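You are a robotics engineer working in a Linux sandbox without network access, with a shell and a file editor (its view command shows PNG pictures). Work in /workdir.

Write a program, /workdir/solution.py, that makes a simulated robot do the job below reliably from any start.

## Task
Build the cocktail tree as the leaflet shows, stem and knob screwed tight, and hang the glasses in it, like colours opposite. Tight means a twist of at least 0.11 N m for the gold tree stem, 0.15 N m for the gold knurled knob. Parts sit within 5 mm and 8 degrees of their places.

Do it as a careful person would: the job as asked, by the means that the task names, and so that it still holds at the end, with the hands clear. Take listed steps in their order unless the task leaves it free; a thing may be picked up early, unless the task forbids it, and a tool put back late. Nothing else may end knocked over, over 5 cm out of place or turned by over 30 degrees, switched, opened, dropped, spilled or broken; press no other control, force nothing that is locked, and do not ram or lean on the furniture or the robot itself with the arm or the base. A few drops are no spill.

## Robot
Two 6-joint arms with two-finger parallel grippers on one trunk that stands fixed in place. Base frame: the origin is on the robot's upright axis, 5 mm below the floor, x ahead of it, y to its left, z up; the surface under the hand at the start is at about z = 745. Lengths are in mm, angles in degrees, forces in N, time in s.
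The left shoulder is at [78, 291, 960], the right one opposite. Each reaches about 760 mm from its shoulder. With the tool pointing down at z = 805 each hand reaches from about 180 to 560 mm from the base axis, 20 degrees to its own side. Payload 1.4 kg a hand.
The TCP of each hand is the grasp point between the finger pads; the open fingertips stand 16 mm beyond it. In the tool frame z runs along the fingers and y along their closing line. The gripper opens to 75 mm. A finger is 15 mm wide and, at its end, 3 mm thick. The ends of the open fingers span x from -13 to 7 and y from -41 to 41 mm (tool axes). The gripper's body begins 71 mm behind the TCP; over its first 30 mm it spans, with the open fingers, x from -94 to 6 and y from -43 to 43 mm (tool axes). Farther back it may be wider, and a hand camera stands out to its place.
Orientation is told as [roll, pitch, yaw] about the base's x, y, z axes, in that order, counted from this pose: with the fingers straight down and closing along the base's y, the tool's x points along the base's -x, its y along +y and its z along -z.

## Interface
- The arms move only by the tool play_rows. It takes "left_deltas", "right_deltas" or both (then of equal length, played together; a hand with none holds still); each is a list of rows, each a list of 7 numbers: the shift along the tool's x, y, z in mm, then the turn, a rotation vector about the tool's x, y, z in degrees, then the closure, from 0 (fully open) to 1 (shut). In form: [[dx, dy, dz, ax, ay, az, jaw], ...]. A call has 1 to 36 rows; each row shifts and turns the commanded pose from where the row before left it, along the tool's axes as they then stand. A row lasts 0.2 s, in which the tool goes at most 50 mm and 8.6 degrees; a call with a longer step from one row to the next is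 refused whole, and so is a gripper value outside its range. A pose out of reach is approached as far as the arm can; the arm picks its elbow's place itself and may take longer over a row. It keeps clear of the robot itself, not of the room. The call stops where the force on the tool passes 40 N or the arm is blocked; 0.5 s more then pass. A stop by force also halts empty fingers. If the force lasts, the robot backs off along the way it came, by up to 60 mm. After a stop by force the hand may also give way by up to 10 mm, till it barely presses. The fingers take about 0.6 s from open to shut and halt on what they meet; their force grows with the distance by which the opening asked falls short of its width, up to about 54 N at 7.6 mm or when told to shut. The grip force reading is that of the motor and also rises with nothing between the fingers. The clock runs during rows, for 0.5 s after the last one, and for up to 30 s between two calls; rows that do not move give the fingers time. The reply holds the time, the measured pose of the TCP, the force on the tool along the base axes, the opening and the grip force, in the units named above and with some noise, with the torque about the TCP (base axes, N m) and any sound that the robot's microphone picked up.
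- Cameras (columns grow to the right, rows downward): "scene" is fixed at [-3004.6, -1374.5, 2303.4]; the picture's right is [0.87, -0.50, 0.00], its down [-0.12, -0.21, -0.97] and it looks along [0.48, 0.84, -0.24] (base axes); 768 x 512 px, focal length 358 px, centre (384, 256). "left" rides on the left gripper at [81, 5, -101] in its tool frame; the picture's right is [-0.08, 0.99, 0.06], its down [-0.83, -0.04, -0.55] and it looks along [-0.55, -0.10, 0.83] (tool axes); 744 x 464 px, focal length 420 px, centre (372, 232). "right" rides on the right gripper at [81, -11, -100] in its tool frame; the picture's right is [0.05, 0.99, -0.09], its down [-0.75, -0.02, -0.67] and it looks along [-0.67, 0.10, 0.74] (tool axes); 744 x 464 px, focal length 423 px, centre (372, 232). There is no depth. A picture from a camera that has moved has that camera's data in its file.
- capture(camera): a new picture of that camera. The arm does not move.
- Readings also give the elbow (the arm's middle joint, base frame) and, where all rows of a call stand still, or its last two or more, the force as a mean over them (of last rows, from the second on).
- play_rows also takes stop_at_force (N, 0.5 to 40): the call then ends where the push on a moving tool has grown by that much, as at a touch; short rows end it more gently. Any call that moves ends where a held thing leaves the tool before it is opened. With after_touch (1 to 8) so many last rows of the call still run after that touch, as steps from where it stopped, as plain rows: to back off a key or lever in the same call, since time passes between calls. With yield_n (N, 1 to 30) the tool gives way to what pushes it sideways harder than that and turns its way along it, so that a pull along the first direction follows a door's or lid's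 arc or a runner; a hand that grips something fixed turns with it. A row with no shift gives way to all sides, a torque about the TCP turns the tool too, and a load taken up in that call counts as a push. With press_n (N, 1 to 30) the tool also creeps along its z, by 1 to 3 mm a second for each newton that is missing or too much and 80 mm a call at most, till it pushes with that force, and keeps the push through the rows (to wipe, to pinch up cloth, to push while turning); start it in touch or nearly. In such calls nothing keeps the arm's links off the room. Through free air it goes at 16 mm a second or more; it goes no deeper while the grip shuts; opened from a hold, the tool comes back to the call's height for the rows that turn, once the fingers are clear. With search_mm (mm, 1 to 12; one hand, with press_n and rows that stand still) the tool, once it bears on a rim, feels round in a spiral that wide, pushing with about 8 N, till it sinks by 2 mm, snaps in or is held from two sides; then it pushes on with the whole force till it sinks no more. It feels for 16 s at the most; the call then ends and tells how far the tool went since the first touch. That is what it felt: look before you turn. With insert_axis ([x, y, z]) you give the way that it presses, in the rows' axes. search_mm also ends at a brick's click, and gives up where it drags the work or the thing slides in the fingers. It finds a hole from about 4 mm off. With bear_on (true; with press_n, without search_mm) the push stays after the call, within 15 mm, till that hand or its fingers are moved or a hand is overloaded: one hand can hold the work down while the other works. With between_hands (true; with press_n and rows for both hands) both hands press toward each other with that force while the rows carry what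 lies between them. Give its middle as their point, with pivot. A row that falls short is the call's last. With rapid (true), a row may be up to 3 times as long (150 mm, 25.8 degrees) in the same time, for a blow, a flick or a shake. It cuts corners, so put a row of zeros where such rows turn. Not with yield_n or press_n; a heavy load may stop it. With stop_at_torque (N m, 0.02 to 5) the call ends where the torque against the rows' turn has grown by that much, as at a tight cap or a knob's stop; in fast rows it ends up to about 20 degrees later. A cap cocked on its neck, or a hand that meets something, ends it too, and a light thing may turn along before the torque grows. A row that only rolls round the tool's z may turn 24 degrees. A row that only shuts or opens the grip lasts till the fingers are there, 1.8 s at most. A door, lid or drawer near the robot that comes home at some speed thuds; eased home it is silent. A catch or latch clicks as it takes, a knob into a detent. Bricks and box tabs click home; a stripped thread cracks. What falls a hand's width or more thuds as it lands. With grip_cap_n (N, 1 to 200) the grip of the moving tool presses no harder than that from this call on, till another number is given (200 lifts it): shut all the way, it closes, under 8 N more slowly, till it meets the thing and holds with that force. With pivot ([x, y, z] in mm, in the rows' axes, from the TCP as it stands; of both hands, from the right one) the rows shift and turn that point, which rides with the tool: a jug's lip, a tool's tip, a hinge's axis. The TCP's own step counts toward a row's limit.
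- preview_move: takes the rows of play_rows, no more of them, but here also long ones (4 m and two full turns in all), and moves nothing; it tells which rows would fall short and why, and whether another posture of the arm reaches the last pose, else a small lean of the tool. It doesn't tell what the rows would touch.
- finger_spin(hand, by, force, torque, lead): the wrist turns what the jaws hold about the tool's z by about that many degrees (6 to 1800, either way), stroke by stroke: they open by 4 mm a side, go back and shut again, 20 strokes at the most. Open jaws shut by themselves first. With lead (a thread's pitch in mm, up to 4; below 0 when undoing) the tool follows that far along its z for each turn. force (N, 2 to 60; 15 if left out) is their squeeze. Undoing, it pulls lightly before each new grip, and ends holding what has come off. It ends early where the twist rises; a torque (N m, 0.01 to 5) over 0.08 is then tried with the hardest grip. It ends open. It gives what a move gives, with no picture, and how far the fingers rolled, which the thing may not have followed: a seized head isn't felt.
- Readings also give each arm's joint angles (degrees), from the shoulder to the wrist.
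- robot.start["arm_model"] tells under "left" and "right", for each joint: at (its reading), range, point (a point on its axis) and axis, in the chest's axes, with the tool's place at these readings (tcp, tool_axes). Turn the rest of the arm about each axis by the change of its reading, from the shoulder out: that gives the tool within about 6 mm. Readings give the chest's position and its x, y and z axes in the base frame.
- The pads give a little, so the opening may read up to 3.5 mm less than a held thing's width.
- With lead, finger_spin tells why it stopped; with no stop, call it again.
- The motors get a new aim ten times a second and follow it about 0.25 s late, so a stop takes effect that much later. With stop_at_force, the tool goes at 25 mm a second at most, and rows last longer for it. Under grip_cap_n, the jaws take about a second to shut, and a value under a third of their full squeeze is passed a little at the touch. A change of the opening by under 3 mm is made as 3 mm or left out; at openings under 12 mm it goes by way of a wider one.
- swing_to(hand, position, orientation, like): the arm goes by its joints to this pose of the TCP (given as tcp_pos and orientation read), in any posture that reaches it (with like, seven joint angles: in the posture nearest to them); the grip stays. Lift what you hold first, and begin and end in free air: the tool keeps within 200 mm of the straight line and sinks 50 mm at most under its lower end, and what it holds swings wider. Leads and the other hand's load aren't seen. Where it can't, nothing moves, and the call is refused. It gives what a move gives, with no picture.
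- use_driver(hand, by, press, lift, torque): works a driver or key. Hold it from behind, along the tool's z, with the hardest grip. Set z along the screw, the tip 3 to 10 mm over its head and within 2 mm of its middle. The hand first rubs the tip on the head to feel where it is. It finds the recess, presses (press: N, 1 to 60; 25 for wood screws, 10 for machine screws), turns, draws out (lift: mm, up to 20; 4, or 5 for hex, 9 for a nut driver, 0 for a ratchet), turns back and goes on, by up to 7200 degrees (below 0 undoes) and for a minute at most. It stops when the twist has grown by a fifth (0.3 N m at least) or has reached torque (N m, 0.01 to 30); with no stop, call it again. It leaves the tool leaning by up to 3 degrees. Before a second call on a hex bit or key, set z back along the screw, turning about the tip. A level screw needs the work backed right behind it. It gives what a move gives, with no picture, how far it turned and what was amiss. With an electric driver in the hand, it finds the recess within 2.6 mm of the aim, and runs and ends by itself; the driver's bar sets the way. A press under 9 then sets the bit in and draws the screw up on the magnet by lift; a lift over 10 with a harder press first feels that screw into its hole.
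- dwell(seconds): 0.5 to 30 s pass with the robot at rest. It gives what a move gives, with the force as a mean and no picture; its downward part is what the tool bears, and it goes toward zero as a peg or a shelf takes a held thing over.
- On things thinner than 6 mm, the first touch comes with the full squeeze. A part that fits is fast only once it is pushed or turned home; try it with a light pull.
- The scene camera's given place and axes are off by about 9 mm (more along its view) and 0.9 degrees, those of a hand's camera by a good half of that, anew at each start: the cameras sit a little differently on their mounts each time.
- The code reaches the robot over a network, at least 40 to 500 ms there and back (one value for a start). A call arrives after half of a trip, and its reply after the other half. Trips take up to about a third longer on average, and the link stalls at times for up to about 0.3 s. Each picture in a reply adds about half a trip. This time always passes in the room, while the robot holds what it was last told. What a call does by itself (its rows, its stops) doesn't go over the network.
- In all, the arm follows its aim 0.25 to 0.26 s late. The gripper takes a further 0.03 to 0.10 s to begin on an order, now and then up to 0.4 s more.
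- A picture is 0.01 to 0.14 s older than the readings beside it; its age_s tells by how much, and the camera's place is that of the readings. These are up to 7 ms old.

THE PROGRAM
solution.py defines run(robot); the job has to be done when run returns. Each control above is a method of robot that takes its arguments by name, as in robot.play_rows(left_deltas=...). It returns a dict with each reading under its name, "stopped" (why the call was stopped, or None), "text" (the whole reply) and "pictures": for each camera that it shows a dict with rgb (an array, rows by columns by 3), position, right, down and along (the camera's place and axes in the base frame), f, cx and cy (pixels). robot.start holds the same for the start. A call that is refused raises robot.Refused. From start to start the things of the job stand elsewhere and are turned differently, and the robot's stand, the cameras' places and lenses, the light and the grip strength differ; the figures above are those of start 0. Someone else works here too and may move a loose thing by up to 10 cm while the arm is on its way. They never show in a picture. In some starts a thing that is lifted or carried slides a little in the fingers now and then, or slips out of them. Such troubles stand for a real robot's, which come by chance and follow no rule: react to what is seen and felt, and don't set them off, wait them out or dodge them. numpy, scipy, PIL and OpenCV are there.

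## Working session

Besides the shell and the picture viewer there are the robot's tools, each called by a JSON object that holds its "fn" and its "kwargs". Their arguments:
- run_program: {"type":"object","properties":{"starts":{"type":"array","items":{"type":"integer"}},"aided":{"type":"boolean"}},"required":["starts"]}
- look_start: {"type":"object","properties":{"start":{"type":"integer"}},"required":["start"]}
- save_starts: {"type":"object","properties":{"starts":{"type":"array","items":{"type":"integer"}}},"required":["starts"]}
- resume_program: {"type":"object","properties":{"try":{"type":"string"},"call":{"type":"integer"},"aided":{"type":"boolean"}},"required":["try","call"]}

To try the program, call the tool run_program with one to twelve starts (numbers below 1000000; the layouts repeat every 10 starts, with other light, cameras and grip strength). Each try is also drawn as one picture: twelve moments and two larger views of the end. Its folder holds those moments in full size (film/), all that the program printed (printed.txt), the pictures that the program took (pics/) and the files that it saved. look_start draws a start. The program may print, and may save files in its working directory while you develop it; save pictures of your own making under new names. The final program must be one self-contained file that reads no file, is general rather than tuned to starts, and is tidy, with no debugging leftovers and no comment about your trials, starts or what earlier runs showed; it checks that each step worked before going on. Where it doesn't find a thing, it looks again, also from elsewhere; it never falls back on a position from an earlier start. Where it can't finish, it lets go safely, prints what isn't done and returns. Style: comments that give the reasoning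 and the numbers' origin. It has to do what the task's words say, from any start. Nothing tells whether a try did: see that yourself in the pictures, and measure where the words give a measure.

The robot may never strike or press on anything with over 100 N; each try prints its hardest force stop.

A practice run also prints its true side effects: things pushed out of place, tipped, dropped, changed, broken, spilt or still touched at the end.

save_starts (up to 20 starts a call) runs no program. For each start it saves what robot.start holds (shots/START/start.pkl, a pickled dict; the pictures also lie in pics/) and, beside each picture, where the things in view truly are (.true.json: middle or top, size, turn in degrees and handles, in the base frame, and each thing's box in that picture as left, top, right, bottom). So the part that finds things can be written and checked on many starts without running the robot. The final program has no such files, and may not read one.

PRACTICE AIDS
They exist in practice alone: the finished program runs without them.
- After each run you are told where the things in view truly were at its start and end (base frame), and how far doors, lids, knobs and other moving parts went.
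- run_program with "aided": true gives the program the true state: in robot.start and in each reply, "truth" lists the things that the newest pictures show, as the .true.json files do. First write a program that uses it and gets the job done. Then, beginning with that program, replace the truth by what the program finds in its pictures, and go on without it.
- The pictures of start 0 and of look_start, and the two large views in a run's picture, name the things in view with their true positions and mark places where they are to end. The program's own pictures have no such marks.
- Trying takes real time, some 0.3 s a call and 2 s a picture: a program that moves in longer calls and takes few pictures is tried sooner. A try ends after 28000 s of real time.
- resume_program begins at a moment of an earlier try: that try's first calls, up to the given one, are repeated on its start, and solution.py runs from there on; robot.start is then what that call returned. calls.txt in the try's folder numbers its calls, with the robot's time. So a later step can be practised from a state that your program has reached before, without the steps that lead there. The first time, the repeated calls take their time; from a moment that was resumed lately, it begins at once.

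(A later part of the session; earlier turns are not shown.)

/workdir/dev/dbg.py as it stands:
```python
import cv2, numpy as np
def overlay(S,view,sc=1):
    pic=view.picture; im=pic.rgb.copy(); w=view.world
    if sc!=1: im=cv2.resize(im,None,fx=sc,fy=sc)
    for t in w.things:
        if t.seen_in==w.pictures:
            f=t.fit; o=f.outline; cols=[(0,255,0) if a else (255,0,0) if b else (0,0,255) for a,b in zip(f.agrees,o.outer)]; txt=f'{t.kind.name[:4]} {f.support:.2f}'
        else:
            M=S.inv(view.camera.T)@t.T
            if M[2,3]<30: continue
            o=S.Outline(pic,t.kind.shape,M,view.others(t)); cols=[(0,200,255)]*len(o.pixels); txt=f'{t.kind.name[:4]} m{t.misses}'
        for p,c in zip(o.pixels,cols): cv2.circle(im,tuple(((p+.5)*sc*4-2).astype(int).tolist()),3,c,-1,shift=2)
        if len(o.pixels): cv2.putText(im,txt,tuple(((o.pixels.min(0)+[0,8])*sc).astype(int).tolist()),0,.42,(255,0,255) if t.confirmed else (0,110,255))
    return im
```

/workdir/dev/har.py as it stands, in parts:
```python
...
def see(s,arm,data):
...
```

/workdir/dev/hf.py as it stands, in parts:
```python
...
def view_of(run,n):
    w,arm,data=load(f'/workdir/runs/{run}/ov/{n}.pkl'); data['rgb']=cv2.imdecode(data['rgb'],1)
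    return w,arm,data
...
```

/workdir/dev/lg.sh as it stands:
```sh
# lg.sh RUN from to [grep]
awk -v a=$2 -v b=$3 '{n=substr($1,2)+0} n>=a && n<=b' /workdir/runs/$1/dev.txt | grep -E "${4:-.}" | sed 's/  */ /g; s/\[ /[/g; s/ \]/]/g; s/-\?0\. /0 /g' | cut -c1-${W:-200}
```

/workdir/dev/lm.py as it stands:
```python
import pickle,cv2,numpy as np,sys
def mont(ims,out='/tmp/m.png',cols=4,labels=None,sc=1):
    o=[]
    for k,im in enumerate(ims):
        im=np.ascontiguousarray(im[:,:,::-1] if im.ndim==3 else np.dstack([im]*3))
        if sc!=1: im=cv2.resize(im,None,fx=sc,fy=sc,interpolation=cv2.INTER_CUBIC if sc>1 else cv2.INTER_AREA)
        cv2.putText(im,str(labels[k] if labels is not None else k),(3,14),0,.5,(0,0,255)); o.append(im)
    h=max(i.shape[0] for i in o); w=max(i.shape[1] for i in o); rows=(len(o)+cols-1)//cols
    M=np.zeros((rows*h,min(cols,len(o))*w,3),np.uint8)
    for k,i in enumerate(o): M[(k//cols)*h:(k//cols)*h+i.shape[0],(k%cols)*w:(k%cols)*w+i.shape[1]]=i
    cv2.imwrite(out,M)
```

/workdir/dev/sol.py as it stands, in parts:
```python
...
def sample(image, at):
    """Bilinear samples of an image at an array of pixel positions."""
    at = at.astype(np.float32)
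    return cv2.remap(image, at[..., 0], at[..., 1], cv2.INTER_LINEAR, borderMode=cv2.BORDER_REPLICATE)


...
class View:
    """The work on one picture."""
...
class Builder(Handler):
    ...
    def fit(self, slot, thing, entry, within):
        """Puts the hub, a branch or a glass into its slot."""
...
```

```bash
cd /workdir; cat src/h_plan.py
```

```text
# ======================================================================================================
# Grasps
# ======================================================================================================

BACK_OFF, LIFT = 38.0, 30.0  # far enough for the fingertips to clear a part, and for a peg to clear its hole
SPIN_PINCH = np.array([-1, 0, 5.0])  # the point between the pads, in the tool frame, that holds a screw's head
FINGER_ROOM = 7.0  # each finger passes the part at this distance


class Grasps:
    """The ways to hold a kind of part: tool poses in its frame, for each way and each of its symmetries."""

    def __init__(self, kind, symmetries, force):
        self.kind, self.symmetries, self.force, self.ways = kind, np.array(symmetries), force, []

    def add(self, point, closing, width, pitches, depths, cost, role="", start=-Z):
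        """Pinches `point` along `closing`, `depths` beyond the TCP, with the tool pitched from `start`."""
        for pitch, depth in itertools.product(pitches, depths):
            approach = rot(pitch * closing) @ unit(start - closing * (closing @ start))
            R = np.c_[np.cross(closing, approach), closing, approach]
            tool = pose(R, point - R @ [-1, 0, depth])
            # The blades widen behind the pads and must not meet a thicker piece of the part first.
            points = apply(inv(tool), np.vstack([self.kind.shape.points, self.kind.skin]))
            if hand_shape(width + 1).distance((points[:, None] + box((-3, 3), [0], [-3])).reshape(-1, 3)).min() > 0:
                self.ways.append((tool, width, cost + 0.01 * max(depth, 0) ** 2, role))  # the tips hold less surely
        return self.gather()

    def gather(self):
        tools, self.width, self.cost, self.role = map(np.array, zip(*self.ways))
        self.tools = self.symmetries @ tools[:, None]
        return self

    def askew(self):
        """The same ways with the hand turned by up to 28 degrees; the closing fingers turn the part square."""
        grasps, tools, turns = copy.copy(self), self.tools, np.vstack([circle(8) * 14, circle(12) * 28])
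        if self.kind is STEM:  # its pin may also be taken with one finger beneath it, which leaves little play
            tools, turns = tools[:, ::6], np.vstack([turns, circle(16) * 22])
        elif self.kind.shape.is_round:
            tools = tools[:, ::12]  # those that close level
        elif self.kind is HUB:
            turns = turns[:8]  # turned farther, it would not pass between the fingers
        skews = np.array([pose(p=8 * Z) @ pose(rot([a, 0, b])) @ pose(p=-8 * Z) for a, b, _ in turns])
        grasps.tools = (tools[:, :, None] @ skews).reshape(len(tools), -1, 4, 4)
        grasps.width = self.width + np.where(self.role == "end on", 0, 10)
        return grasps

    def with_actual(self, thing, others=True):
        """These ways and, last, the one in which the thing is seen to sit in the hand."""
        grasps = Grasps(self.kind, self.symmetries, self.force)
        _, width, _, role = self.ways[thing.way]
        if role == "spin" and thing.local[2, 2] > -np.cos(12 * DEG):
            role = ""
        grasps.ways = self.ways * others + [(inv(thing.local), width, 0, role)]
        return grasps.gather()


def opening_for(width):
    return min(75, round(width + 2 * FINGER_ROOM))


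def make_grasps():
    """Roles: "seat" may put the part in its place, "spin" holds it along its axis, "rake" lengthens the hand."""
    turns = [pose(rot(a * Z)) for a in range(0, 360, 15)]
    all_round, slanted = range(0, 360, 15), [s * a for s in (-1, 1) for a in (30, 36, 42, 46, 50, 55, 60, 65)]
    across = [s * a for s in (-1, 1) for a in (70, 80, 90, 100, 110, 120, 128, 135, 139)]
    glass = Grasps(PINK_GLASS, turns, 12).add(Z * 55, Y, 56, range(-70, 71, 10), [0], 0, "seat")
    glass.add(Z * 65, Y, 56, (-71, -67, -63), [8], 1, "seat")  # these reach farthest
    glass.add(Z * 50, Y, 56, [s * a for s in (-1, 1) for a in (85, 100, 115, 130)], [0], 0.5)
    hub = Grasps(HUB, turns[::6] + [turn @ pose(rot(180 * X), Z * HUB_HEIGHT) for turn in turns[::6]], 25)
    hub.add(Z * HUB_HEIGHT / 2, Y, 56, range(-90, 90, 9), [3, 6, 9], 0, "seat")
    for side in (-1, 1):
        hub.add(Z * HUB_HEIGHT / 2 + [16 * side, 0, 5], -side * Y, 56, (-52, -47, -40), [9], 1, "seat")
    stem = Grasps(STEM, turns, 200).add(Z * 58, Y, 22.2, slanted + across, [0, 4, 8], 0)  # at its centre of mass
    stem.add(Z * 139, Y, 10, [0], [5, 11], 4, "end on")  # by its pin, if no more of it can be reached
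    knob = Grasps(KNOB, turns, 30).add(Z * 29, Y, 22.2, slanted + across, [4, 7.5, 10], 0)
    for side in (-1, 1):
        knob.add(Z * 22.5, side * Z, 45, [0], [7, 10], 1.5, start=X)  # end to end
    for pitch in (-6, -3, 0, 3, 6):
        stem.add(Z * 119, Y, 36, [pitch], [5], abs(pitch) / 3, "spin")
        knob.add(Z * 28, Y, 22.2, [pitch], [5], abs(pitch) / 3, "spin")
    branch = Grasps(BRANCH, [np.eye(4)], 200)
    for side in (-1, 1):
        for x, cost in ((1, 1.5), (14, 0.4), (26, 0), (40, 0.5)):
            branch.add(np.array([x, 0, 7]), side * Y, 11, all_round, [2, 6, 10.5], cost, "seat")
            branch.add(np.array([x, 0, 8]), side * Y, 11, [-side * 14 - a for a in (50, 53, 56)], [10.5], cost, "seat")
        # For a branch that lies on its back:
        branch.add(np.array([14, 0, 3.5]), side * Y, 11, (0, 20, 35, 43, -20, -35, -43), [11], 1, start=Z)
        for x in (25, 42):
            branch.add(np.array([x, 0, 7]), side * Z, 14, all_round, [6, 10], 0.5, start=Y)
        for a in (35, 50, 70, 90, 110, 130, 145):  # across the ring, closing level as the branch lies on the table
            closing = side * unit(np.cross(rot(a * Z) @ Y, BRANCH.rests[0][0][2]))
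            branch.add(RING_MIDDLE - 4 * Z, closing, 53.2, range(0, 360, 10), [9], 1.2)
        for out in circle(8)[[0, 1, 2, 6, 7]]:  # by the ring's wall; a flat finger in its curve needs 10 mm
            branch.add(RING_MIDDLE - 4 * Z + 22 * out, side * out, 10, all_round, [11], 2.5)
    branch.add(np.array([1, 0, 8]), Y, 11, (-64, -67, -70), [9], 2, "rake")
    foot = Grasps(FOOT, turns, 200).add(Z * 36, Y, 8, [-60, -57, -54, *range(-50, 51, 10)], [10, 12], 0)
    return {PINK_GLASS: glass, PURPLE_GLASS: glass, HUB: hub, STEM: stem, KNOB: knob, BRANCH: branch, FOOT: foot}


GRASPS = make_grasps()


def squared_up(kind, T):
    """A round part's pose with its y axis level, so that one of its grasps closes level too."""
    if kind.shape.is_round and abs(T[2, 2]) < 0.9:
        return pose(frame(T[:3, 2], Z), T[:3, 3])
    return T


def backed_off(tools, by=BACK_OFF):
    return tools @ pose(p=-by * Z)


def awkwardness(tools, joints):
    """Prefers joints away from their ends, fingers that close level and a tool that points down."""
    return 3 * reach_cost(joints) + 2 * tools[..., 2, 1] ** 2 + 0.6 * (1 + tools[..., 2, 2])


def grasp_costs(obstacles, grasps, T, allowed=True):
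    """Cost of each (way, symmetry) of taking a part at T, or of leaving it there; inf where that cannot be done."""
    arm, tools = obstacles.arm, T @ grasps.tools
    cost = np.full(tools.shape[:2], np.inf)
    index = np.nonzero(np.reshape(allowed, (-1, 1)) & above_table(tools, grasps, obstacles.height))
    tools, way = tools[index], index[0]
    joints = arm.joints_for(np.stack([tools, backed_off(tools, 0.6 * BACK_OFF), pose(p=0.6 * LIFT * Z) @ tools]))
    found = awkwardness(tools, joints).mean(0) + obstacles.stigma(tools)
    for width in set(grasps.width[way]):
        some = np.isfinite(found) & (grasps.width[way] == width)
        if some.any():
            wide, narrow = hand_spheres(opening_for(width)), hand_spheres(round(width))
            gap = np.min([obstacles.of_hand(tools[some], np.vstack([wide, narrow[:24], wide[::3] - [0, 0, 25, 0]])),
                          obstacles.of_hand(pose(p=LIFT * Z) @ tools[some], wide[-39:]),
                          *(obstacles.of_links(Posture(arm, q[some])) for q in joints)], axis=0)
            roofed = obstacles.of_hand(pose(p=80 * Z) @ tools[some], wide[-9:] + [0, 0, 0, 20]) < 0  # by the branches
            found[some] += np.where(gap < 1, np.inf, 2 / np.maximum(gap, 1)) + 8 * roofed
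    cost[index] = found
    return cost


def taking(obstacles, kind, T, allowed=True):
    """The grasps by which a part at T is taken, and their costs: square ones if any will do."""
    grasps = GRASPS[kind]
    costs = grasp_costs(obstacles, grasps, T, allowed)
    stands = kind.shape.is_round and T[2, 2] > 0.9
    if costs.min() > 6 and not stands and kind not in GLASSES:  # a glass's light grip does not turn it square
        askew = grasp_costs(obstacles, grasps.askew, T, allowed) + 4
        if askew.min() < costs.min():
            return grasps.askew, askew
    return grasps, costs


def above_table(tools, grasps, height):
    """A quick first test of grasps: the hand's outermost corners keep off the table."""
    corners = np.array([[6, 0, 16], [-6, 0, 16], [-20, 0, 0], [-100, 25, -55], [104, 0, -96]])
    lowest = tools[..., 2, 3] + (tools[..., 2, :3:2] @ corners[:, ::2].T - abs(tools[..., 2, 1:2]) * (
        corners[:, 1] + np.minimum(grasps.width / 2 + FINGER_ROOM, 37.5)[:, None, None])).min(-1)
    return (lowest > height) & (tools[..., 2, 2] < -0.1)


# ======================================================================================================
# Getting a part into the right hand the right way round, if need be by way of the table
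# ======================================================================================================

MOVE_COST = 6.0  # each further pick and put is worth this much awkwardness


class Stop:
    """A pose in which a part is let go, and the one in which it then comes to rest."""

    def __init__(self, release, rest=None):
        self.release, self.rest = release, release if rest is None else rest
        self.cost, self.suits = 0.0, lambda rest: True


def room_around(world, points, leave_out=()):
    """Distance on the table from each point to the nearest thing, reserved place or table edge."""
    room = np.minimum(world.table_margin(points) - 15, points[:, 0] - 180)
    for thing in world.things:
        if thing not in leave_out:
            room = np.minimum(room, cKDTree(apply(thing.T, thing.kind.bulk[::3])[:, :2]).query(points[:, :2])[0])
    for centre, radius in world.reserved:
        room = np.minimum(room, norm(points[:, :2] - centre[:2], axis=1) - radius)
    return room


def table_stops(world, thing):
    """Free places within easy reach, with the poses in which the part may be left there."""
    kind, grid = thing.kind, box(range(220, 700, 20), range(-760, 761, 20), [world.height])
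    room = room_around(world, grid, [thing])
    for other in world.loose(*PARTS):  # a hand that reaches far lies low, and needs the table free before the part
        base = world.nearest_arm(other.middle).base
        if other is not thing and norm((other.middle - base)[:2]) > 620:
            room = np.minimum(room, norm((grid - other.middle - 120 * unit(base - other.middle))[:, :2], axis=1) - 30)
    far = np.min([norm((grid - arm.base)[:, :2], axis=1) for arm in world.arms], axis=0)
    merit, spots = np.where((room > 40) & (far < 640), np.minimum(room, 100) - abs(far - 380) / 5, -np.inf), []
    while len(spots) < 16 and np.isfinite(merit.max()):
        spots.append(grid[merit.argmax()])
        merit[norm(grid - spots[-1], axis=1) < 110] = -np.inf
    R, height = kind.rests[0]
    manners = [(R, R, height)]
    if kind in (STEM, KNOB):
        manners.append((kind.rests[1][0], *kind.rests[1]))
    if kind is BRANCH:  # let go when rolled by 35 degrees it sinks onto peg and ring; it would balance at 60
        manners += [(rot(9 * Y) @ rot(roll * X), R, height) for roll in (-35, 35) if thing.T[2, 2] < 0.9]
        if thing.T[2, 2] < -0.3:  # from its back it goes end over end onto its ring, and tips onto its peg
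            manners += [(rot(66 * Y), R, height)]
    R = squared_up(kind, thing.T)[:3, :3]
    if thing.parent is world.table and all(angle_between(R[2], resting[2]) > 20 for _, resting, _ in manners):
        manners.append((R, R, -(kind.shape.points @ R[2]).min()))  # just as it lies now
    stops = []
    for spot, (released, resting, height) in itertools.product(spots, manners):
        period = 1 if kind.shape.is_round and resting[2, 2] > 0.99 else kind.period
        lowest = kind.shape.points[(kind.shape.points @ released[2]).argmin()]  # it tips over this point
        release = pose(released, resting @ lowest * [1, 1, 0] - released @ lowest)
        for yaw in range(0, period, 15 if kind is HUB else 30):
            turn = pose(rot(yaw * Z), spot) @ pose(p=-(resting @ kind.shape.middle) * [1, 1, 0])
            stops.append(Stop(turn @ release, turn @ pose(resting, Z * height)))
    skins = carried(np.array([stop.rest for stop in stops]), kind.skin)
    room = room_around(world, skins.reshape(-1, 3), [thing]).reshape(len(stops), -1).min(1)
    return [stop for stop, free in zip(stops, room) if free > 18]


class Leg:
    """One pick and put: by which arm, where to, and what each way of holding costs from then on."""

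    def __init__(self, arm, stop, onward):
        self.arm, self.stop, self.onward = arm, stop, onward


def plan_leg(world, thing, goals, arms, role):
    """The first leg of the cheapest chain of picks and puts that ends with one of the arms at one of the goals."""
    obstacles = [Obstacles(world, arm, [thing], other_arm=False) for arm in world.arms]
    grasps, holder = GRASPS[thing.kind], thing.parent if thing.parent in world.arms else None
    if holder:
        grasps = grasps.with_actual(thing)
    finishing = [(arm in arms) & ((grasps.role == role) | (not role)) for arm in world.arms]
    stops, exact = [Stop(squared_up(thing.kind, thing.T))] + goals, set()
    costs = np.full((2, 2, len(stops), len(grasps.cost)), np.inf)  # by taking or putting, arm, stop and way

    def work_out(putting, a, j):
        allowed = finishing[a] if 0 < j <= len(goals) else True
        if j == 0:
            costs[0, a, 0] = taking(obstacles[a], thing.kind, stops[0].rest)[1].min(1)
        else:
            T = stops[j].release if putting else stops[j].rest
            allowed = allowed & stops[j].suits(stops[j].rest)
            costs[putting, a, j] = grasp_costs(obstacles[a], grasps, T, allowed).min(1) + stops[j].cost
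        exact.add((putting, a, j))

    def guess(T, allowed=(True, True)):
        tools = T @ grasps.tools
        cost, index = np.full((2, *tools.shape[:2]), np.inf), above_table(tools, grasps, world.height + 1)
        for a, arm in enumerate(world.arms):
            if norm((T[:3, 3] - arm.base)[:2]) < 780:
                cost[a][index] = 1.5 + awkwardness(tools[index], arm.joints(tools[index]))
        return [np.where(may, c.min(1), np.inf) for may, c in zip(allowed, cost)]

    def search():
        """Value iteration on guessed costs, which are worked out properly along the best chain only."""
        for _ in range(150):
            left = np.where([0 < j <= len(goals) for j in range(len(stops))], 0, np.inf)
            for _ in range(4):
                onward = (costs[1] + left[:, None]).min(1) + grasps.cost + MOVE_COST
                left = np.minimum(left, (costs[0] + onward[:, None]).min((0, 2)))
            if np.isinf(left[0]):
                break
            chain, j = [], 0
            while left[j] > 0:
                a, way = np.unravel_index((costs[0, :, j] + onward).argmin(), onward.shape)
                chain.append((0, a, j))
                j = int((costs[1, a, :, way] + left).argmin())
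                chain.append((1, a, j))
            if exact.issuperset(chain):
                _, a, j = chain[1]
                return left[0], Leg(world.arms[a], stops[j], (costs[1, a, j] + grasps.cost)[:, None])
            for link in set(chain) - exact:
                work_out(*link)
        return np.inf, None

    for a, arm in enumerate(world.arms):
        if holder:
            costs[0, a, 0, -1] = 0 if arm is holder else np.inf
            exact.add((0, a, 0))
        else:
            work_out(0, a, 0)
    if np.isinf(costs[0, :, 0]).all() or not goals:
        return None
    costs[1, :, 1:] = np.stack([np.add(guess(goal.release, finishing), goal.cost) for goal in goals], axis=1)
    total, leg = search()
    if total > 2 * MOVE_COST + 3:
        between = table_stops(world, thing)
        stops += between
        for stop in between:
            take = guess(stop.rest)
            both = [take, take if abs(stop.release - stop.rest)[:3, :3].max() < 0.01 else guess(stop.release)]
            costs = np.concatenate([costs, np.array(both)[:, :, None]], axis=2)
        total, leg = search()
    return leg


# ======================================================================================================
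# Pushing a part that lies too far away for a grasp
# ======================================================================================================

Push = collections.namedtuple("Push", "cost arm tool way")
PUSH_LENGTHS = np.arange(0, 81, 10)
RAKE = inv(GRASPS[BRANCH].tools[GRASPS[BRANCH].role == "rake"][-2, 0])  # a branch held by its peg end
SHUT_FINGERS = np.array([(x, side * (1 + thick), z) for a, b in zip(FINGER, FINGER[1:]) for side in (-1, 1)
                         for z, back, thick in np.linspace(a, b, 7) for x in np.arange(FINGER_FRONT, back, -4)])


def plan_push(world, arm, thing, rake=None, leave_out=()):
    """The best way to set the shut fingertips, or a rake's ring, behind some bump of a thing and to push it through
    its middle, toward this arm or sideways toward the other. None if there is none."""
    points, tip, spheres = SHUT_FINGERS, 16 * Z, hand_spheres(2)
    if rake is not None:
        points, tip = apply(rake, BRANCH.bulk[::3]), apply(rake, RING_MIDDLE + [16, 0, -4])
        spheres = np.vstack([hand_spheres(11), np.pad(apply(rake, BRANCH.skin), ((0, 0), (0, 1)))])
    obstacles, body = Obstacles(world, arm, [thing, *leave_out], other_arm=False), apply(thing.T, thing.kind.bulk)
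    middle = np.array([*body[:, :2].mean(0), world.height])
    if norm((body - arm.base)[:, :2], axis=1).min() > 780 + tip[2]:
        return None
    top = np.full((200, 200), 3.0)  # heights, in cells of 2 mm round the thing's middle

    def cells(offsets):
        return tuple(np.moveaxis(np.clip(offsets[..., :2] / 2 + 100.5, 0, 199).astype(int), -1, 0))

    np.maximum.at(top, cells(body - middle), body[:, 2] - world.height + 1)
    top = ndimage.grey_closing(top, 3)
    asides = np.repeat(range(-36, 37, 12) if thing.kind is STEM else (0,), 36)  # it rolls wherever its flank is pushed
    ways = np.resize(circle(36), (len(asides), 3))
    shifts = ways[:, None] * PUSH_LENGTHS[:, None]
    gains = np.min([norm(middle + shifts - a.base, axis=-1) for a in world.arms], axis=0)
    gains = (gains[:, :1] - gains) * ((asides == 0) | (abs(ways @ thing.T[:3, 2]) < 0.3))[:, None]
    asides, ways, shifts, gains = (array[gains[:, -1] > 8] for array in (asides, ways, shifts, gains))
    others = [t for t in world.things if t not in (thing, arm.held, *leave_out)]
    gaps = obstacles.gaps(apply(thing.T, thing.kind.skin) + 4 * Z + shifts.reshape(-1, 1, 3), 0)[:, :len(others)]
    to_parts, to_fixed = (np.where([(t in world.loose(*PARTS)) == light for t in others], gaps, 30).min(1).reshape(
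        gains.shape) for light in (True, False))
    to_edge = world.table_margin((middle + shifts).reshape(-1, 3)).reshape(gains.shape)
    free = (to_fixed > 2) & (to_edge >= np.minimum(to_edge[:, :1], 70)) | (PUSH_LENGTHS == 0)
    crowding = np.interp(np.minimum.accumulate(to_parts, axis=1), (-10, 2, 30), (8, 4, 0))  # they would be shoved too
    # Either side of each line runs another one, since the hold has to bear an aim that is a little off.
    lines = (frame(Z, ways) @ box(range(-110, 60, 2), (0, -4, 4), [0]).T).transpose(0, 2, 1)
    lines = (lines + (np.cross(Z, ways) * asides[:, None])[:, None]).reshape(len(ways), -1, 3, 3)
    best, inward = None, frame(Z, arm.base - middle)
    # Rolled by a quarter turn the camera is beside the hand, so that it can lie flat and reach far.
    for lean, roll in itertools.product((30, 40, 48, *range(54, 79, 3)), (-90, 0, 90)):
        R = inward @ rot(lean * Y) @ DOWN @ rot(roll * Z) @ swing(tip + [TOOL_ASIDE, 0, TOOL_LENGTH], Z)
        offsets = (points - tip) @ R.T
        rests = np.array([(top[cells(line[..., None, :] + offsets)] - offsets[:, 2]).max(-1) for line in lines])
        ahead = np.lib.stride_tricks.sliding_window_view(np.pad(rests, ((0, 0), (0, 10), (0, 0)), "edge"), 11, axis=1)
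        climbs, bumps = (ahead.max(-1) - rests).min(-1), (ahead > rests[..., None] + 2.5).argmax(-1)
        roomy = ndimage.minimum_filter1d(climbs, 7, axis=1) > 2.5  # it would come down clear even if 6 mm off
        holds = np.minimum(ndimage.minimum_filter1d(climbs, 3, axis=1), 8) + 3 * roomy
        follows = np.interp(np.ptp(bumps, axis=-1), (2, 5), (1, 0.35))  # a face that is met at a slant slides by
        if rake is not None:  # the smooth ring rides over a low bump
            follows *= np.interp(climbs, (9, 16), (0.1, 1))
        else:  # on a flat top the fingertips hold by friction
            holds[(rests.min(-1) > 12) & (ndimage.morphological_gradient(rests, (1, 9, 5))[..., 0] < 1.5)] = 2.6
        if thing.kind in GLASSES:  # pushed higher up, it would tip over
            holds[~roomy | (rests[..., 0] > rests.min() + 3)] = 0
        j, i = np.nonzero(holds > 2.5)
        tools = poses(R, middle + lines[j, i, 0] + rests[j, i, :1] * Z - R @ tip)
        course = poses(np.eye(3), shifts[j]) @ tools[:, None]
        joints = arm.joints_for(course)
        fine = np.cumprod(np.isfinite(reach_cost(joints)) & free[j], axis=1) > 0
        if fine[:, 3].any():
            fine[fine] = np.minimum(obstacles.of_hand(course[fine], spheres),
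                                    obstacles.of_links(Posture(arm, joints[fine]))) > 1
            end = np.cumprod(fine, axis=1).sum(1) - 1
            costs = reach_cost(joints[:, 0]) + obstacles.stigma(tools) + norm(lines[j, i, 0], axis=-1) / 30
            costs += crowding[j, end] - holds[j, i] / 4 - follows[j, i] * gains[j, end] / 8
            costs[(end < 3) | (gains[j, end] < 8)] = np.inf
            k = costs.argmin()
            if costs[k] < (best.cost if best else np.inf):
                best = Push(costs[k], arm, tools[k], shifts[j[k], end[k]])
    return best
```

```bash
cd /workdir/dev; W=170 bash lg.sh 045_start115 160 260 '>>|##'; echo; W=200 bash lg.sh 045_start117 850 892 '>>|##|PIC|STOP'
```

```text
[160 440] >> set_aside hub[767.3 -198.6 754.9]
[160 440] >> fetch hub[767.3 -198.6 754.9] 
[160 440] >> make_way hub[767.3 -198.6 754.9]
[160 440] >> look_anew hub[767.3 -198.6 754.9]
[164 449] >> set_aside pink glass[597.4 -183. 779.2] 
[164 449] >> fetch pink glass[597.4 -183. 779.2] 
[164 449] >> pick right pink glass[597.4 -183. 779.2] 
[173 490] >> put_down right stop[340 -320 742.1][0 0 1.] 
[180 500] >> set_aside hub[766.7 -199. 754.8]
[180 500] >> fetch hub[766.7 -199. 754.8] 
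[180 500] >> make_way hub[766.7 -199. 754.8]
[180 500] >> look_anew hub[766.7 -199. 754.8]
[182 505] >> push right hub[766.7 -198.9 754.7]
[193 560] >> set_aside branch[778.9 214.2 747.4]
[193 560] >> fetch branch[778.9 214.2 747.4] 
[193 560] >> make_way branch[778.9 214.2 747.4]
[193 560] >> look_anew branch[778.9 214.2 747.4]
[197 569] >> rake_in left branch[778.8 214.1 747.4]
[197 569] >> fetch branch[438.4 521.6 747.4] 
[197 569] >> pick left branch[438.4 521.6 747.4] 
[205 591] >> push left branch[778.6 214.8 747.3]
[217 619] >> look_anew branch[717. 224.7 747.3]
[219 625] >> set_aside branch[724. 247.3 839.7]
[219 625] >> fetch branch[724. 247.3 839.7] 
[219 625] >> put_down left stop[390.2 520 762.8][0.2 0 1.] 
[228 642] >> set_aside branch[705.5 216.8 747.2]
[228 642] >> fetch branch[705.5 216.8 747.2] 
[228 642] >> pick left branch[705.5 216.8 747.2] 
[238 656] >> put_down left stop[315.1 -263.2 762.7][0.1 0.2 1.] 
[245 669] >> fetch stem[453. -300.3 760.3] 
[245 669] >> pick right stem[453. -300.3 760.3] 
[258 688] >> put_down right stop[400 -60 742.][0 0 1.] 

[852 1462] PIC 163 l 0.3s 6 
[853 1462] PIC 164 r 0.4s 8 
[853 1462] >> verify 
[853 1462] >> fetch pink glass[769.7 -151.3 781.4] 
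[853 1462] >> pick right pink glass[769.7 -151.3 781.4] 
[857 1471] PIC 165 r 0.1s 1 
[862 1478] PIC 166 r 0.2s 1 HELD pink[0.5 0 -0.9 0 0.3 0.] s0.78/0.74
[865 1490] PIC 167 l 0.7s 5 bran m1; hub m1; bran m1
[866 1490] PIC 168 r 0.4s 3 bran m1; hub m1; HELD pink[0 -0.1 -0.3 0 0 -0.] s0.68/0.65; bran m1
[867 1490] PIC 169 l 0.7s 5 bran m2; hub m2; bran m2
[867 1490] ## TROUBLE the tree is not where it was ['fit:2443', 'insert:2366', 'line_up:2355']
[868 1495] >> set_aside pink glass[370.1 164. 983.2]
[868 1495] >> fetch pink glass[370.1 164. 983.2] 
[868 1495] >> put_down right stop[500 -400 743.9][0 0 1.] 
[872 1506] PIC 170 r 0.2s 5 bran m2; hub m2; HELD pink[0 -0.2 0.2 0.1 -0.2 -0.1] s0.84/0.81; bran m2
[878 1513] PIC 171 r 0.3s 6 bran m2; hub m2; pink[2.3 -3.4 0 -0.2 0 0.] s0.90/0.90
[878 1513] >> fetch purple glass[622.9 -127. 781.2] 
[878 1513] >> pick left purple glass[622.9 -127. 781.2] 
[882 1524] PIC 172 l 0.1s 1 bran m2; hub m2
[887 1531] PIC 173 l 0.3s 1 bran m2; hub m2; HELD purp[7.3 0.8 6. -0.4 -2. 0.6] s0.61/0.57
[888 1534] l 32 [-96.3 416.4 -341.3 -73.6 -2.6 -29.2] 1.0 -> [616.2 -119. 996.5] [11. -71.2 -53.5] F [2.4 -0.2 0.4] t -0.06 w 46.1 0.0 STOP stopped in row 7 (left hand): the held thing left the tool; 
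[888 1534] ## TROUBLE the left arm was stopped on its way: stopped in row 7 (left hand): the held thing left the tool; the commanded pose is now the measured one ['fit:2443', 'insert:2344', 'go:1820',
```

```bash
cd /workdir/dev; cat ov2.py; python3 ov2.py 045.117:163 045.117:167 045.117:168 045.117:170; W=200 bash lg.sh 045_start125 660 700 '>>|##|PIC|STOP'; W=200 bash lg.sh 045_start117 888 930 '>>|##|PIC|STOP'
```

```text
"""ov2.py run.start:pic ..."""
import sys,cv2
from lm import mont
a=sys.argv[1:]; n=len(a)
mont([cv2.imread('/workdir/runs/%s/ov/%s.jpg'%tuple(x.replace('.','_start').split(':')))[...,::-1] for x in a],cols=3 if n>4 else 2,labels=a,sc=.66 if n>4 else 1)
[661 1051] ## press ('glass', 2) [-0.9 0.9 29.8 -0.3 0.1] -> [0.5 0.1 -2.3 -0.4 0.] True
[662 1051] PIC 125 r 0.3s 5 bran m2; HELD pink[-0.2 0 0.2 0 0 0.] s0.72/0.56
[663 1051] PIC 126 l 0.9s 5 bran m1; bran m3; knob m1; bran m1
[667 1056] PIC 127 r 0.3s 6 bran m3
[668 1056] PIC 128 l 0.7s 5 bran m4; knob m1; bran m1
[668 1056] >> verify 
[668 1056] >> fetch purple glass[359.9 -234.6 769.3] 
[668 1056] >> pick right purple glass[359.9 -234.6 769.3] 
[673 1072] PIC 129 r 0.4s 6 bran m4; knob m1; bran m1
[679 1079] PIC 130 r 0.5s 5 HELD purp[-2.9 -0.4 0.2 0.3 -0.6 -0.4] s0.62/0.51; bran m4; knob m1; bran m1
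[683 1094] PIC 131 l 0.6s 5 hub m1; bran m5
[684 1094] PIC 132 r 0.6s 4 HELD purp[-0.2 0 0.2 -0.1 -0.2 0.1] s0.61/0.55; hub m1; bran m6
[685 1094] PIC 133 l 0.6s 5 hub m2; bran m7
[685 1094] ## TROUBLE the tree is not where it was ['fit:2443', 'insert:2366', 'line_up:2355']
[686 1099] >> fetch purple glass[259. -46.9 969.] 
[691 1110] PIC 134 l 0.6s 5 hub m3; bran m8
[692 1110] PIC 135 r 0.8s 5 bran m1; HELD purp[0 0 0 0 0 -0.] unseen; hub m3
[693 1110] PIC 136 l 0.6s 5 bran m1; hub m4; bran m1
[694 1114] ## steer 1.5 True
[696 1117] ## press ('glass', 1) [-1. -0.9 29.6 0.2 -1.] -> [-1.4 -2.2 -1. 0.6 -0.3] True
[697 1117] PIC 137 r 0.5s 7 bran m1; HELD purp[0.2 0.2 -0.2 -0.2 0.5 0.3] s0.65/0.50
[698 1117] PIC 138 l 0.5s 6 bran m1; hub m1
[888 1534] l 32 [-96.3 416.4 -341.3 -73.6 -2.6 -29.2] 1.0 -> [616.2 -119. 996.5] [11. -71.2 -53.5] F [2.4 -0.2 0.4] t -0.06 w 46.1 0.0 STOP stopped in row 7 (left hand): the held thing left the tool; 
[888 1534] ## TROUBLE the left arm was stopped on its way: stopped in row 7 (left hand): the held thing left the tool; the commanded pose is now the measured one ['fit:2443', 'insert:2344', 'go:1820',
[893 1545] PIC 174 r 0.3s 4 bran m2; hub m2; NEW purp[695.9 -182.7 771.9]
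[893 1545] >> look_anew purple glass[695.9 -182.7 771.9]
[895 1548] PIC 175 r 0.1s 1 bran m2; hub m2
[895 1548] >> fetch purple glass[696.5 -183.8 771.8] 
[895 1548] >> make_way purple glass[696.5 -183.8 771.8]
[895 1548] >> look_anew purple glass[696.5 -183.8 771.8]
[897 1551] PIC 176 r 0.3s 8 bran m2
[897 1551] >> push right purple glass[696.9 -183.9 771.7]
[899 1562] PIC 177 r 0.1s 1 bran m2
[907 1581] PIC 178 r 0.3s 0 bran m2; purp m1
[907 1581] >> look_anew purple glass[656.4 -227.7 771.9]
[909 1587] PIC 179 r 0.3s 1 bran m2; purp[34.7 -23.1 -6.3 -1.5 -7.1 52.8] s0.76/0.76
[909 1587] >> fetch purple glass[697.2 -218.5 770.1] 
[909 1587] >> pick right purple glass[697.2 -218.5 770.1] 
[911 1590] PIC 180 r 0.2s 1 bran m2; purp[-1.2 -0.6 -6.5 3.6 -13.4 1.] s0.73/0.73
[913 1592] PIC 181 r 0.1s 1 bran m2
[919 1600] PIC 182 r 0.3s 1 bran m2; HELD purp[-2. 1.6 -3. 0.7 1.8 1.4] s0.82/0.82
[919 1600] >> put_down right stop[449.7 -75.4 768.][-0.3 1. 0.1] 
[921 1606] PIC 183 r 0.2s 2 bran m2; HELD purp[0.2 0 0.3 0 -0.8 -0.1] s0.78/0.78
[927 1613] PIC 184 r 0.2s 3 bran m2; purp[-7.5 3.8 1. -5. -1.4 0.4] s0.77/0.77
[927 1613] >> pick left purple glass[432.2 -36. 770.2] 
```

View /tmp/m.png

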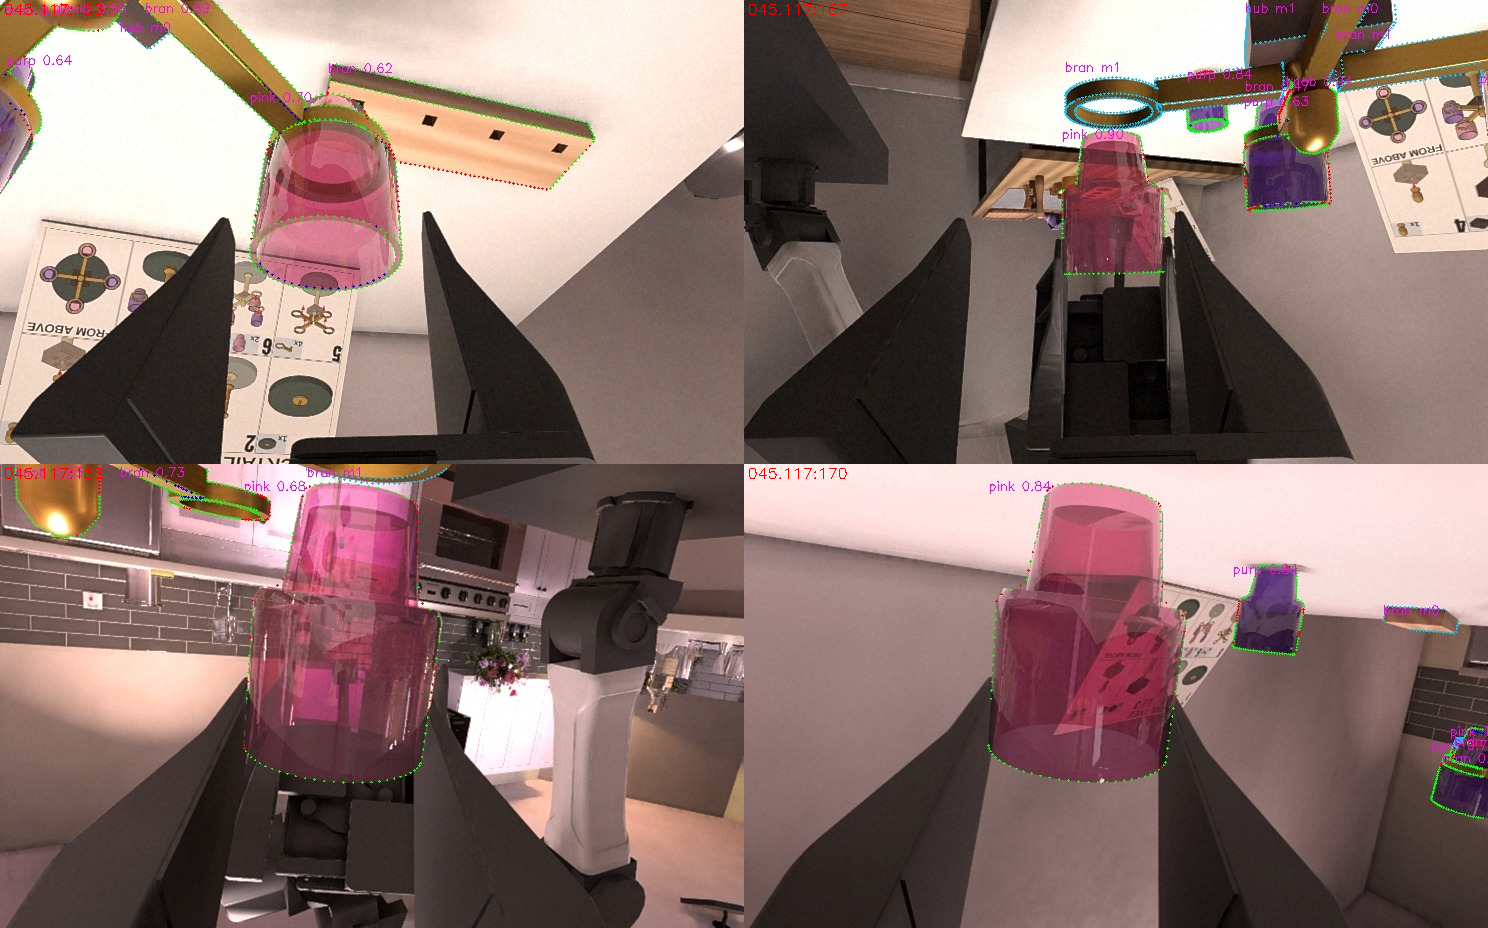

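```bash
cd /workdir/dev; cat hf.py; cat ../src/d_vision.py
```

```text
import sys
from har import *
from lm import mont
def view_of(run,n):
    w,arm,data=load(f'/workdir/runs/{run}/ov/{n}.pkl'); data['rgb']=cv2.imdecode(data['rgb'],1)
    return w,arm,data
if __name__=='__main__':
    S.View.moves0=S.View.moves
    def moves(s,t):
        if t.parent in s.world.arms: return [(about_pads(t.local,(8,0,8),(0,15,0)),0.2)]
        return s.moves0(t)
    S.View.moves=moves
    F=S.Fit.__init__
    def init(s,p,shape,M,*a,**k):
        F(s,p,shape,M,*a,**k)
        if shape is BRANCH.shape and norm(M[:3,3])<330: print('   fit',round(s.support,2),round(s.share,2),s.count,step_between(M,s.M))
    S.Fit.__init__=init
    ims=[]
    for n in sys.argv[2:]:
        w,arm,data=view_of(sys.argv[1],n); t=[a.held for a in w.arms if a.held][0]; b=t.local.copy()
        v=w.see(arm,data); print(n,t.misses,step_between(b,t.local))
        im=overlay(S,v); c=v.picture.project(apply(inv(v.camera.T),t.middle)).astype(int)
        x,y=np.clip(c[0]-150,0,444),np.clip(c[1]-100,0,264)
        ims.append(cv2.resize(im[y:y+200,x:x+300],None,fx=2.4,fy=2.4))
    mont(ims,cols=2,labels=sys.argv[2:],sc=1)
# ======================================================================================================
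# Pictures
# ======================================================================================================

# Each material's hue angle in the plane of (log R/G, log G/B) after white balance on the table: centre,
# half width, and the chroma from which it counts. Measured in hand-camera pictures under varied light.
HUES = {GOLD: (87, 25, 0.25), WALNUT: (32, 26, 0.10), MARBLE: (158, 42, 0.06), BEECH: (55, 20, 0.16),
        PINK: (-20, 23, 0.085), PURPLE: (-70, 26, 0.085)}


def ramp(value, middle, width):
    return np.clip((value - middle) / width + 0.5, 0, 1)


def sample(image, at):
    """Bilinear samples of an image at an array of pixel positions."""
    at = at.astype(np.float32)
    return cv2.remap(image, at[..., 0], at[..., 1], cv2.INTER_LINEAR, borderMode=cv2.BORDER_REPLICATE)


class Picture:
    """A hand camera's picture, with a 0..1 map for each material. Poses here are in the camera's frame."""

    def __init__(self, data, whites):
        self.rgb, self.f = data["rgb"], data["f"]
        self.centre = np.array([data["cx"], data["cy"]]) - 0.5
        self.size = np.array(self.rgb.shape[1::-1])
        smooth = cv2.GaussianBlur(self.rgb.astype(np.float32), (0, 0), 0.9)
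        red, green, blue = cv2.split(smooth)
        a, b = np.log((red + 6) / (green + 6)), np.log((green + 6) / (blue + 6))  # 6: tames the grain of dark pixels
        self.bright = cv2.max(red, cv2.max(green, blue))
        neutral = (self.bright < 246) & (green > 90) & (abs(a) < 0.22) & (abs(b) < 0.22)
        # The table is white, so most neutral pixels tell the camera's colour cast; `whites` keeps its history.
        if neutral.mean() > 0.25 or not whites:
            whites.append([np.median(c[neutral][::7]) if neutral.any() else 0.0 for c in (a, b)])
        white = np.median(whites, axis=0)
        self.chroma, hue = cv2.cartToPolar(a - float(white[0]), b - float(white[1]), angleInDegrees=True)
        self.chroma -= float(norm(white)) * ramp(self.bright, 246, 8)  # clipped pixels have lost the cast
        self.maps = {}
        for colour, (middle, half, least) in HUES.items():
            off = abs(abs(hue - (middle + 180) % 360) - 180)
            self.maps[colour] = ramp(half - off, 0, 8) * ramp(self.chroma, least, least)
        self.maps[BEECH] *= ramp(-self.chroma, -0.58, 0.1)  # it can be as yellow as gold, but is paler
        # A flat gold face that mirrors a lamp is white, and whiter than the table.
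        dimmest = cv2.min(red, cv2.min(green, blue))
        glare = ramp(dimmest, max(212.0, float(np.percentile(dimmest[::6, ::6], 92)) + 22), 10)
        self.maps[GOLD] = np.maximum(self.maps[GOLD], cv2.dilate(glare, np.ones((3, 3), np.uint8)))
        self.maps[BLACK] = ramp(-self.bright, -115, 130) * ramp(-self.chroma, -0.3, 0.2)
        # Glossy walnut and marble can look plain dark grey, and glare cannot be told from an overexposed table.
        plain = 1 - np.max([self.maps[colour] for colour in HUES if colour != BEECH], axis=0)
        dark = plain * ramp(-self.bright / float(np.percentile(self.bright[::6, ::6], 90)), -0.5, 0.2)
        self.may_be = dict(self.maps)
        for colour, alike in ((WALNUT, dark), (MARBLE, dark), (GOLD, ramp(dimmest, 244, 12))):
            self.may_be[colour] = np.maximum(self.maps[colour], 0.7 * alike)
        # Shadows change brightness but not colour, so colour differences weigh more in locating an edge.
        self.tones = cv2.merge([(red + green + blue) / 3, 2 * (red - green), 2 * (green - blue)])

    def project(self, points):
        return points[..., :2] / np.maximum(points[..., 2:], 1.0) * self.f + self.centre

    def rays(self, pixels):
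        xy = (np.asarray(pixels, float) - self.centre) / self.f
        return np.concatenate([xy, np.ones(xy.shape[:-1] + (1,))], axis=-1)

    def inside(self, pixels, margin=0):
        return ((pixels >= margin) & (pixels <= self.size - 1 - margin)).all(-1)

    def paint(self, bodies, grow=0):
        """Mask of the pixels that the (shape, pose) bodies cover."""
        mask = np.zeros(self.rgb.shape[:2], np.uint8)
        for shape, M in bodies:
            for corners in shape.corners:
                points = apply(M, corners)
                if points[:, 2].min() > 4:
                    hull = cv2.convexHull((self.project(points) * 8).astype(np.int32))
                    cv2.fillConvexPoly(mask, hull, 1, shift=3)
        return cv2.dilate(mask, np.ones((2 * grow + 1,) * 2, np.uint8)) if grow else mask


class Outline:
    """The edges of a shape at pose M that a picture should show, given the other (shape, pose) bodies."""

    def __init__(self, picture, shape, M, others=()):
        back = inv(M)
        local, tangent, outward, colour, contour = shape.edges(back[:3, 3])
        points = apply(M, local)
        pixels = picture.project(points)
        across = np.cross(points, tangent @ M[:3, :3].T)  # normal of the plane through eye and edge
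        length = norm(across, axis=1) / norm(points, axis=1)
        normal = unit(across[:, :2]) * np.sign((across * (outward @ M[:3, :3].T)).sum(1))[:, None]
        beside = picture.rays(pixels + 3 * normal) * points[:, 2:]
        keep = picture.inside(pixels, 4) & (points[:, 2] > 20) & (length > 0.25)
        outer = contour & np.isinf(shape.entry(back[:3, 3], apply(back, beside)))
        outer |= contour & (colour != shape.colours[0]) & (norm(local[:, :2], axis=1) > 10)  # gold boss on marble
        self.whole = max(1, (outer & (length > 0.25)).sum())
        for other, N in others:
            if keep.any() and overlap_in_view(shape, M, other, N):
                there, index = inv(N), np.flatnonzero(keep)
                share = other.entry(there[:3, 3], apply(there, np.vstack([points[index], beside[index]])))
                share = share.reshape(2, -1)
                # An edge is lost behind another body, and also in front of one of the same material.
                keep[index] = (share.min(0) > 1) & ~(np.isfinite(share[1]) & (colour[index] == other.colours[0]))
        self.local, self.pixels, self.normal = local[keep], pixels[keep], normal[keep]
        self.colour, self.outer = colour[keep], outer[keep]

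    def search(self, picture, reach):
        """Looks along each normal for the edge; returns its offset in pixels and a 0..1 strength."""
        offsets = np.arange(-reach - 4, reach + 5)
        lines = self.pixels[:, None] + offsets[:, None] * self.normal[:, None]
        side = self.normal[:, None, ::-1] * [1, -1]
        tones = (sample(picture.tones, lines + side) + sample(picture.tones, lines - side)) / 2
        slope = norm(tones[:, 2:] - tones[:, :-2], axis=2)[:, 2:-2]
        before, here, after = slope[:, :-2], slope[:, 1:-1], slope[:, 2:]
        material = np.zeros(lines.shape)
        for colour, (k, maps) in itertools.product(set(self.colour), enumerate((picture.maps, picture.may_be))):
            material[self.colour == colour, :, k] = sample(maps[colour], lines[self.colour == colour])
        mean = (material[:, :-2] + material[:, 1:-1] + material[:, 2:]) / 3
        drop = np.clip(mean[:, :-6] - mean[:, 6:], 0, 1).max(2)  # the material inside, something else outside
        # Inner edges have no such test, so they count only once the fit is close.
        kind = np.where(self.outer[:, None], drop, 0.6 * (reach <= 3) * (here > 10))
        strength = kind * here / (here + 15) * ((here >= before) & (here > after))
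        best = (strength * (1 - 0.4 * (offsets[4:-4] / reach) ** 2)).argmax(1)
        low, top, high, strength = (v[np.arange(len(best)), best] for v in (before, here, after, strength))
        return best - reach + np.clip(0.5 * (high - low) / (2 * top - low - high + 1e-6), -0.5, 0.5), strength


def overlap_in_view(a, A, b, B):
    p, q = apply(A, a.middle), apply(B, b.middle)
    cones = np.arcsin(min(1, a.radius / norm(p))) + np.arcsin(min(1, b.radius / norm(q)))
    return angle_between(p, q) * DEG < cones


class Fit:
    """A shape's pose fitted to the edges in a picture, from a guess M with covariance `loose`."""

    def __init__(self, picture, shape, M, loose, others=(), reaches=(12, 8, 5, 3, 2), begin=None):
        self.M, self.support, self.count, self.share = M if begin is None else begin, 0.0, 0, 0.0
        stiff = np.zeros((7, 7))
        stiff[:6, :6] = np.linalg.inv(loose + 1e-6 * np.eye(6))
        stiff[6, 6] = 1 / 0.25 ** 2  # blur and sharpening move a whole outline in or out by about 0.25 px
        swell = 0.0
        for reach in reaches:
            outline = Outline(picture, shape, self.M, others)
            if outline.outer.sum() < 10:
                return
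            offset, strength = outline.search(picture, reach)
            found = outline.pixels + offset[:, None] * outline.normal
            # Neighbouring samples share their errors, so at most one for each 6 px, and 60 in all, count fully.
            cells = len(np.unique((outline.pixels // 6) @ [1, 1000]))
            # Close by, the shapes' own errors of about 0.2 mm outweigh the 0.35 px by which edges scatter.
            worth = min(cells, 60) / len(offset) / (1 + (0.2 / 0.35 * picture.f / norm(self.M[:3, 3])) ** 2)
            for scale in (0.6 * reach, 0.3 * reach, 0.25 * reach):
                points = apply(self.M, outline.local)
                miss = ((picture.project(points) - found) * outline.normal).sum(1) + swell * outline.outer
                pull = np.c_[outline.normal, -(outline.normal * points[:, :2]).sum(1) / points[:, 2]]
                pull *= picture.f / points[:, 2:]
                J = np.c_[pull, np.cross(points - self.M[:3, 3], pull) * DEG, outline.outer]
                weight = worth * ramp(strength, 0.25, 0.4) / (1 + (miss / scale) ** 2) ** 2 / (0.7 * scale) ** 2
                H, g = J.T @ (J * weight[:, None]), -J.T @ (miss * weight)
                step = np.linalg.solve(H + stiff, g - stiff @ np.r_[step_between(M, self.M), swell])
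                self.M, swell = nudged(self.M, step), swell + step[6]
        # What the picture alone says about a step from self.M, with the swell eliminated.
        g = g - H @ step
        g[6] -= stiff[6, 6] * swell
        link = H[:6, 6] / (H[6, 6] + stiff[6, 6])
        self.information, self.gradient = H[:6, :6] - np.outer(link, H[6, :6]), g[:6] - link * g[6]
        self.outline, self.found = outline, found
        self.agrees = (abs(miss) < 1.3) & (strength > 0.12)
        self.count = int(self.agrees[outline.outer].sum())
        self.support = self.count / outline.outer.sum()  # of the outline that should show
        self.share = self.count / outline.whole  # of the whole outline
```

```bash
cd /workdir/dev; cat > ms.py <<'E'
"""ms.py run pic...: why are things missed"""
import sys
from har import *
from hf import view_of
C=S.View.convincing
def conv(s,kind,fit,least):
    r=C(s,kind,fit,least)
    if not r:
        o=getattr(fit,'outline',None); m=[]
        if o is not None:
            px=(o.pixels-2.5*o.normal)[o.outer&(o.colour==kind.colour)]
            if len(px):
                m=[round(float(sample(maps[kind.colour],px[None]).mean()),2) for maps in (s.picture.maps,s.picture.may_be)]
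                m.append(np.median(sample(s.picture.rgb,px[None])[0],0))
        print('  no',kind.name,round(fit.support,2),fit.count,least,m)
    return r
S.View.convincing=conv
for a in sys.argv[1:]:
    run,n=a.replace('.','_start').split(':'); print(a)
    w,arm,data=view_of(run,n); print(' white',np.median(arm.whites,0).round(2)*100); w.see(arm,data)
E
python3 ms.py 045.117:167 045.125:131 045.125:133 045.125:126; python3 ov2.py 045.125:126 045.125:131 045.125:132 045.125:134
```

```text
045.117:167
 white [12.  6.]
  no branch 0.39 73 0.42 [0.86, 0.86, array([94., 67., 33.])]
  no branch 0.39 73 0.42 [0.85, 0.85, array([94., 67., 33.])]
045.125:131
 white [15.  1.]
  no hub 0.38 17 0.42 [0.25, 0.26, array([146., 125., 122.])]
  no branch 0.21 38 0.42 [0.76, 0.76, array([156., 106.,  65.])]
  no hub 0.39 17 0.42 [0.25, 0.25, array([146. , 125.5, 122. ])]
  no branch 0.24 41 0.42 [0.82, 0.82, array([162., 110.,  65.])]
045.125:133
 white [15.  1.]
  no hub 0.39 17 0.42 [0.25, 0.25, array([144., 123., 120.])]
  no branch 0.24 41 0.42 [0.8, 0.8, array([156., 106.,  65.])]
  no hub 0.39 17 0.42 [0.25, 0.25, array([143.5, 123. , 120. ])]
  no branch 0.25 42 0.42 [0.8, 0.8, array([155., 106.,  65.])]
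045.125:126
 white [15.  1.]
  no branch 0.03 1 0.42 [0.45, 0.45, array([141.5,  97.5,  67.5])]
  no branch 0.15 28 0.42 [0.78, 0.78, array([141.,  99.,  61.])]
  no branch 0.35 25 0.42 [0.52, 0.52, array([146.5, 109. ,  67.5])]
  no knob 0.0 0 0.42 [0.91, 0.91, array([147.,  98.,  47.])]
  no branch 0.06 2 0.42 [0.48, 0.48, array([140.,  95.,  67.])]
  no branch 0.15 28 0.42 [0.78, 0.78, array([141.,  99.,  61.])]
  no branch 0.33 24 0.42 [0.53, 0.53, array([147., 109.,  68.])]
  no knob 0.0 0 0.42 [0.91, 0.91, array([147.,  98.,  47.])]
```

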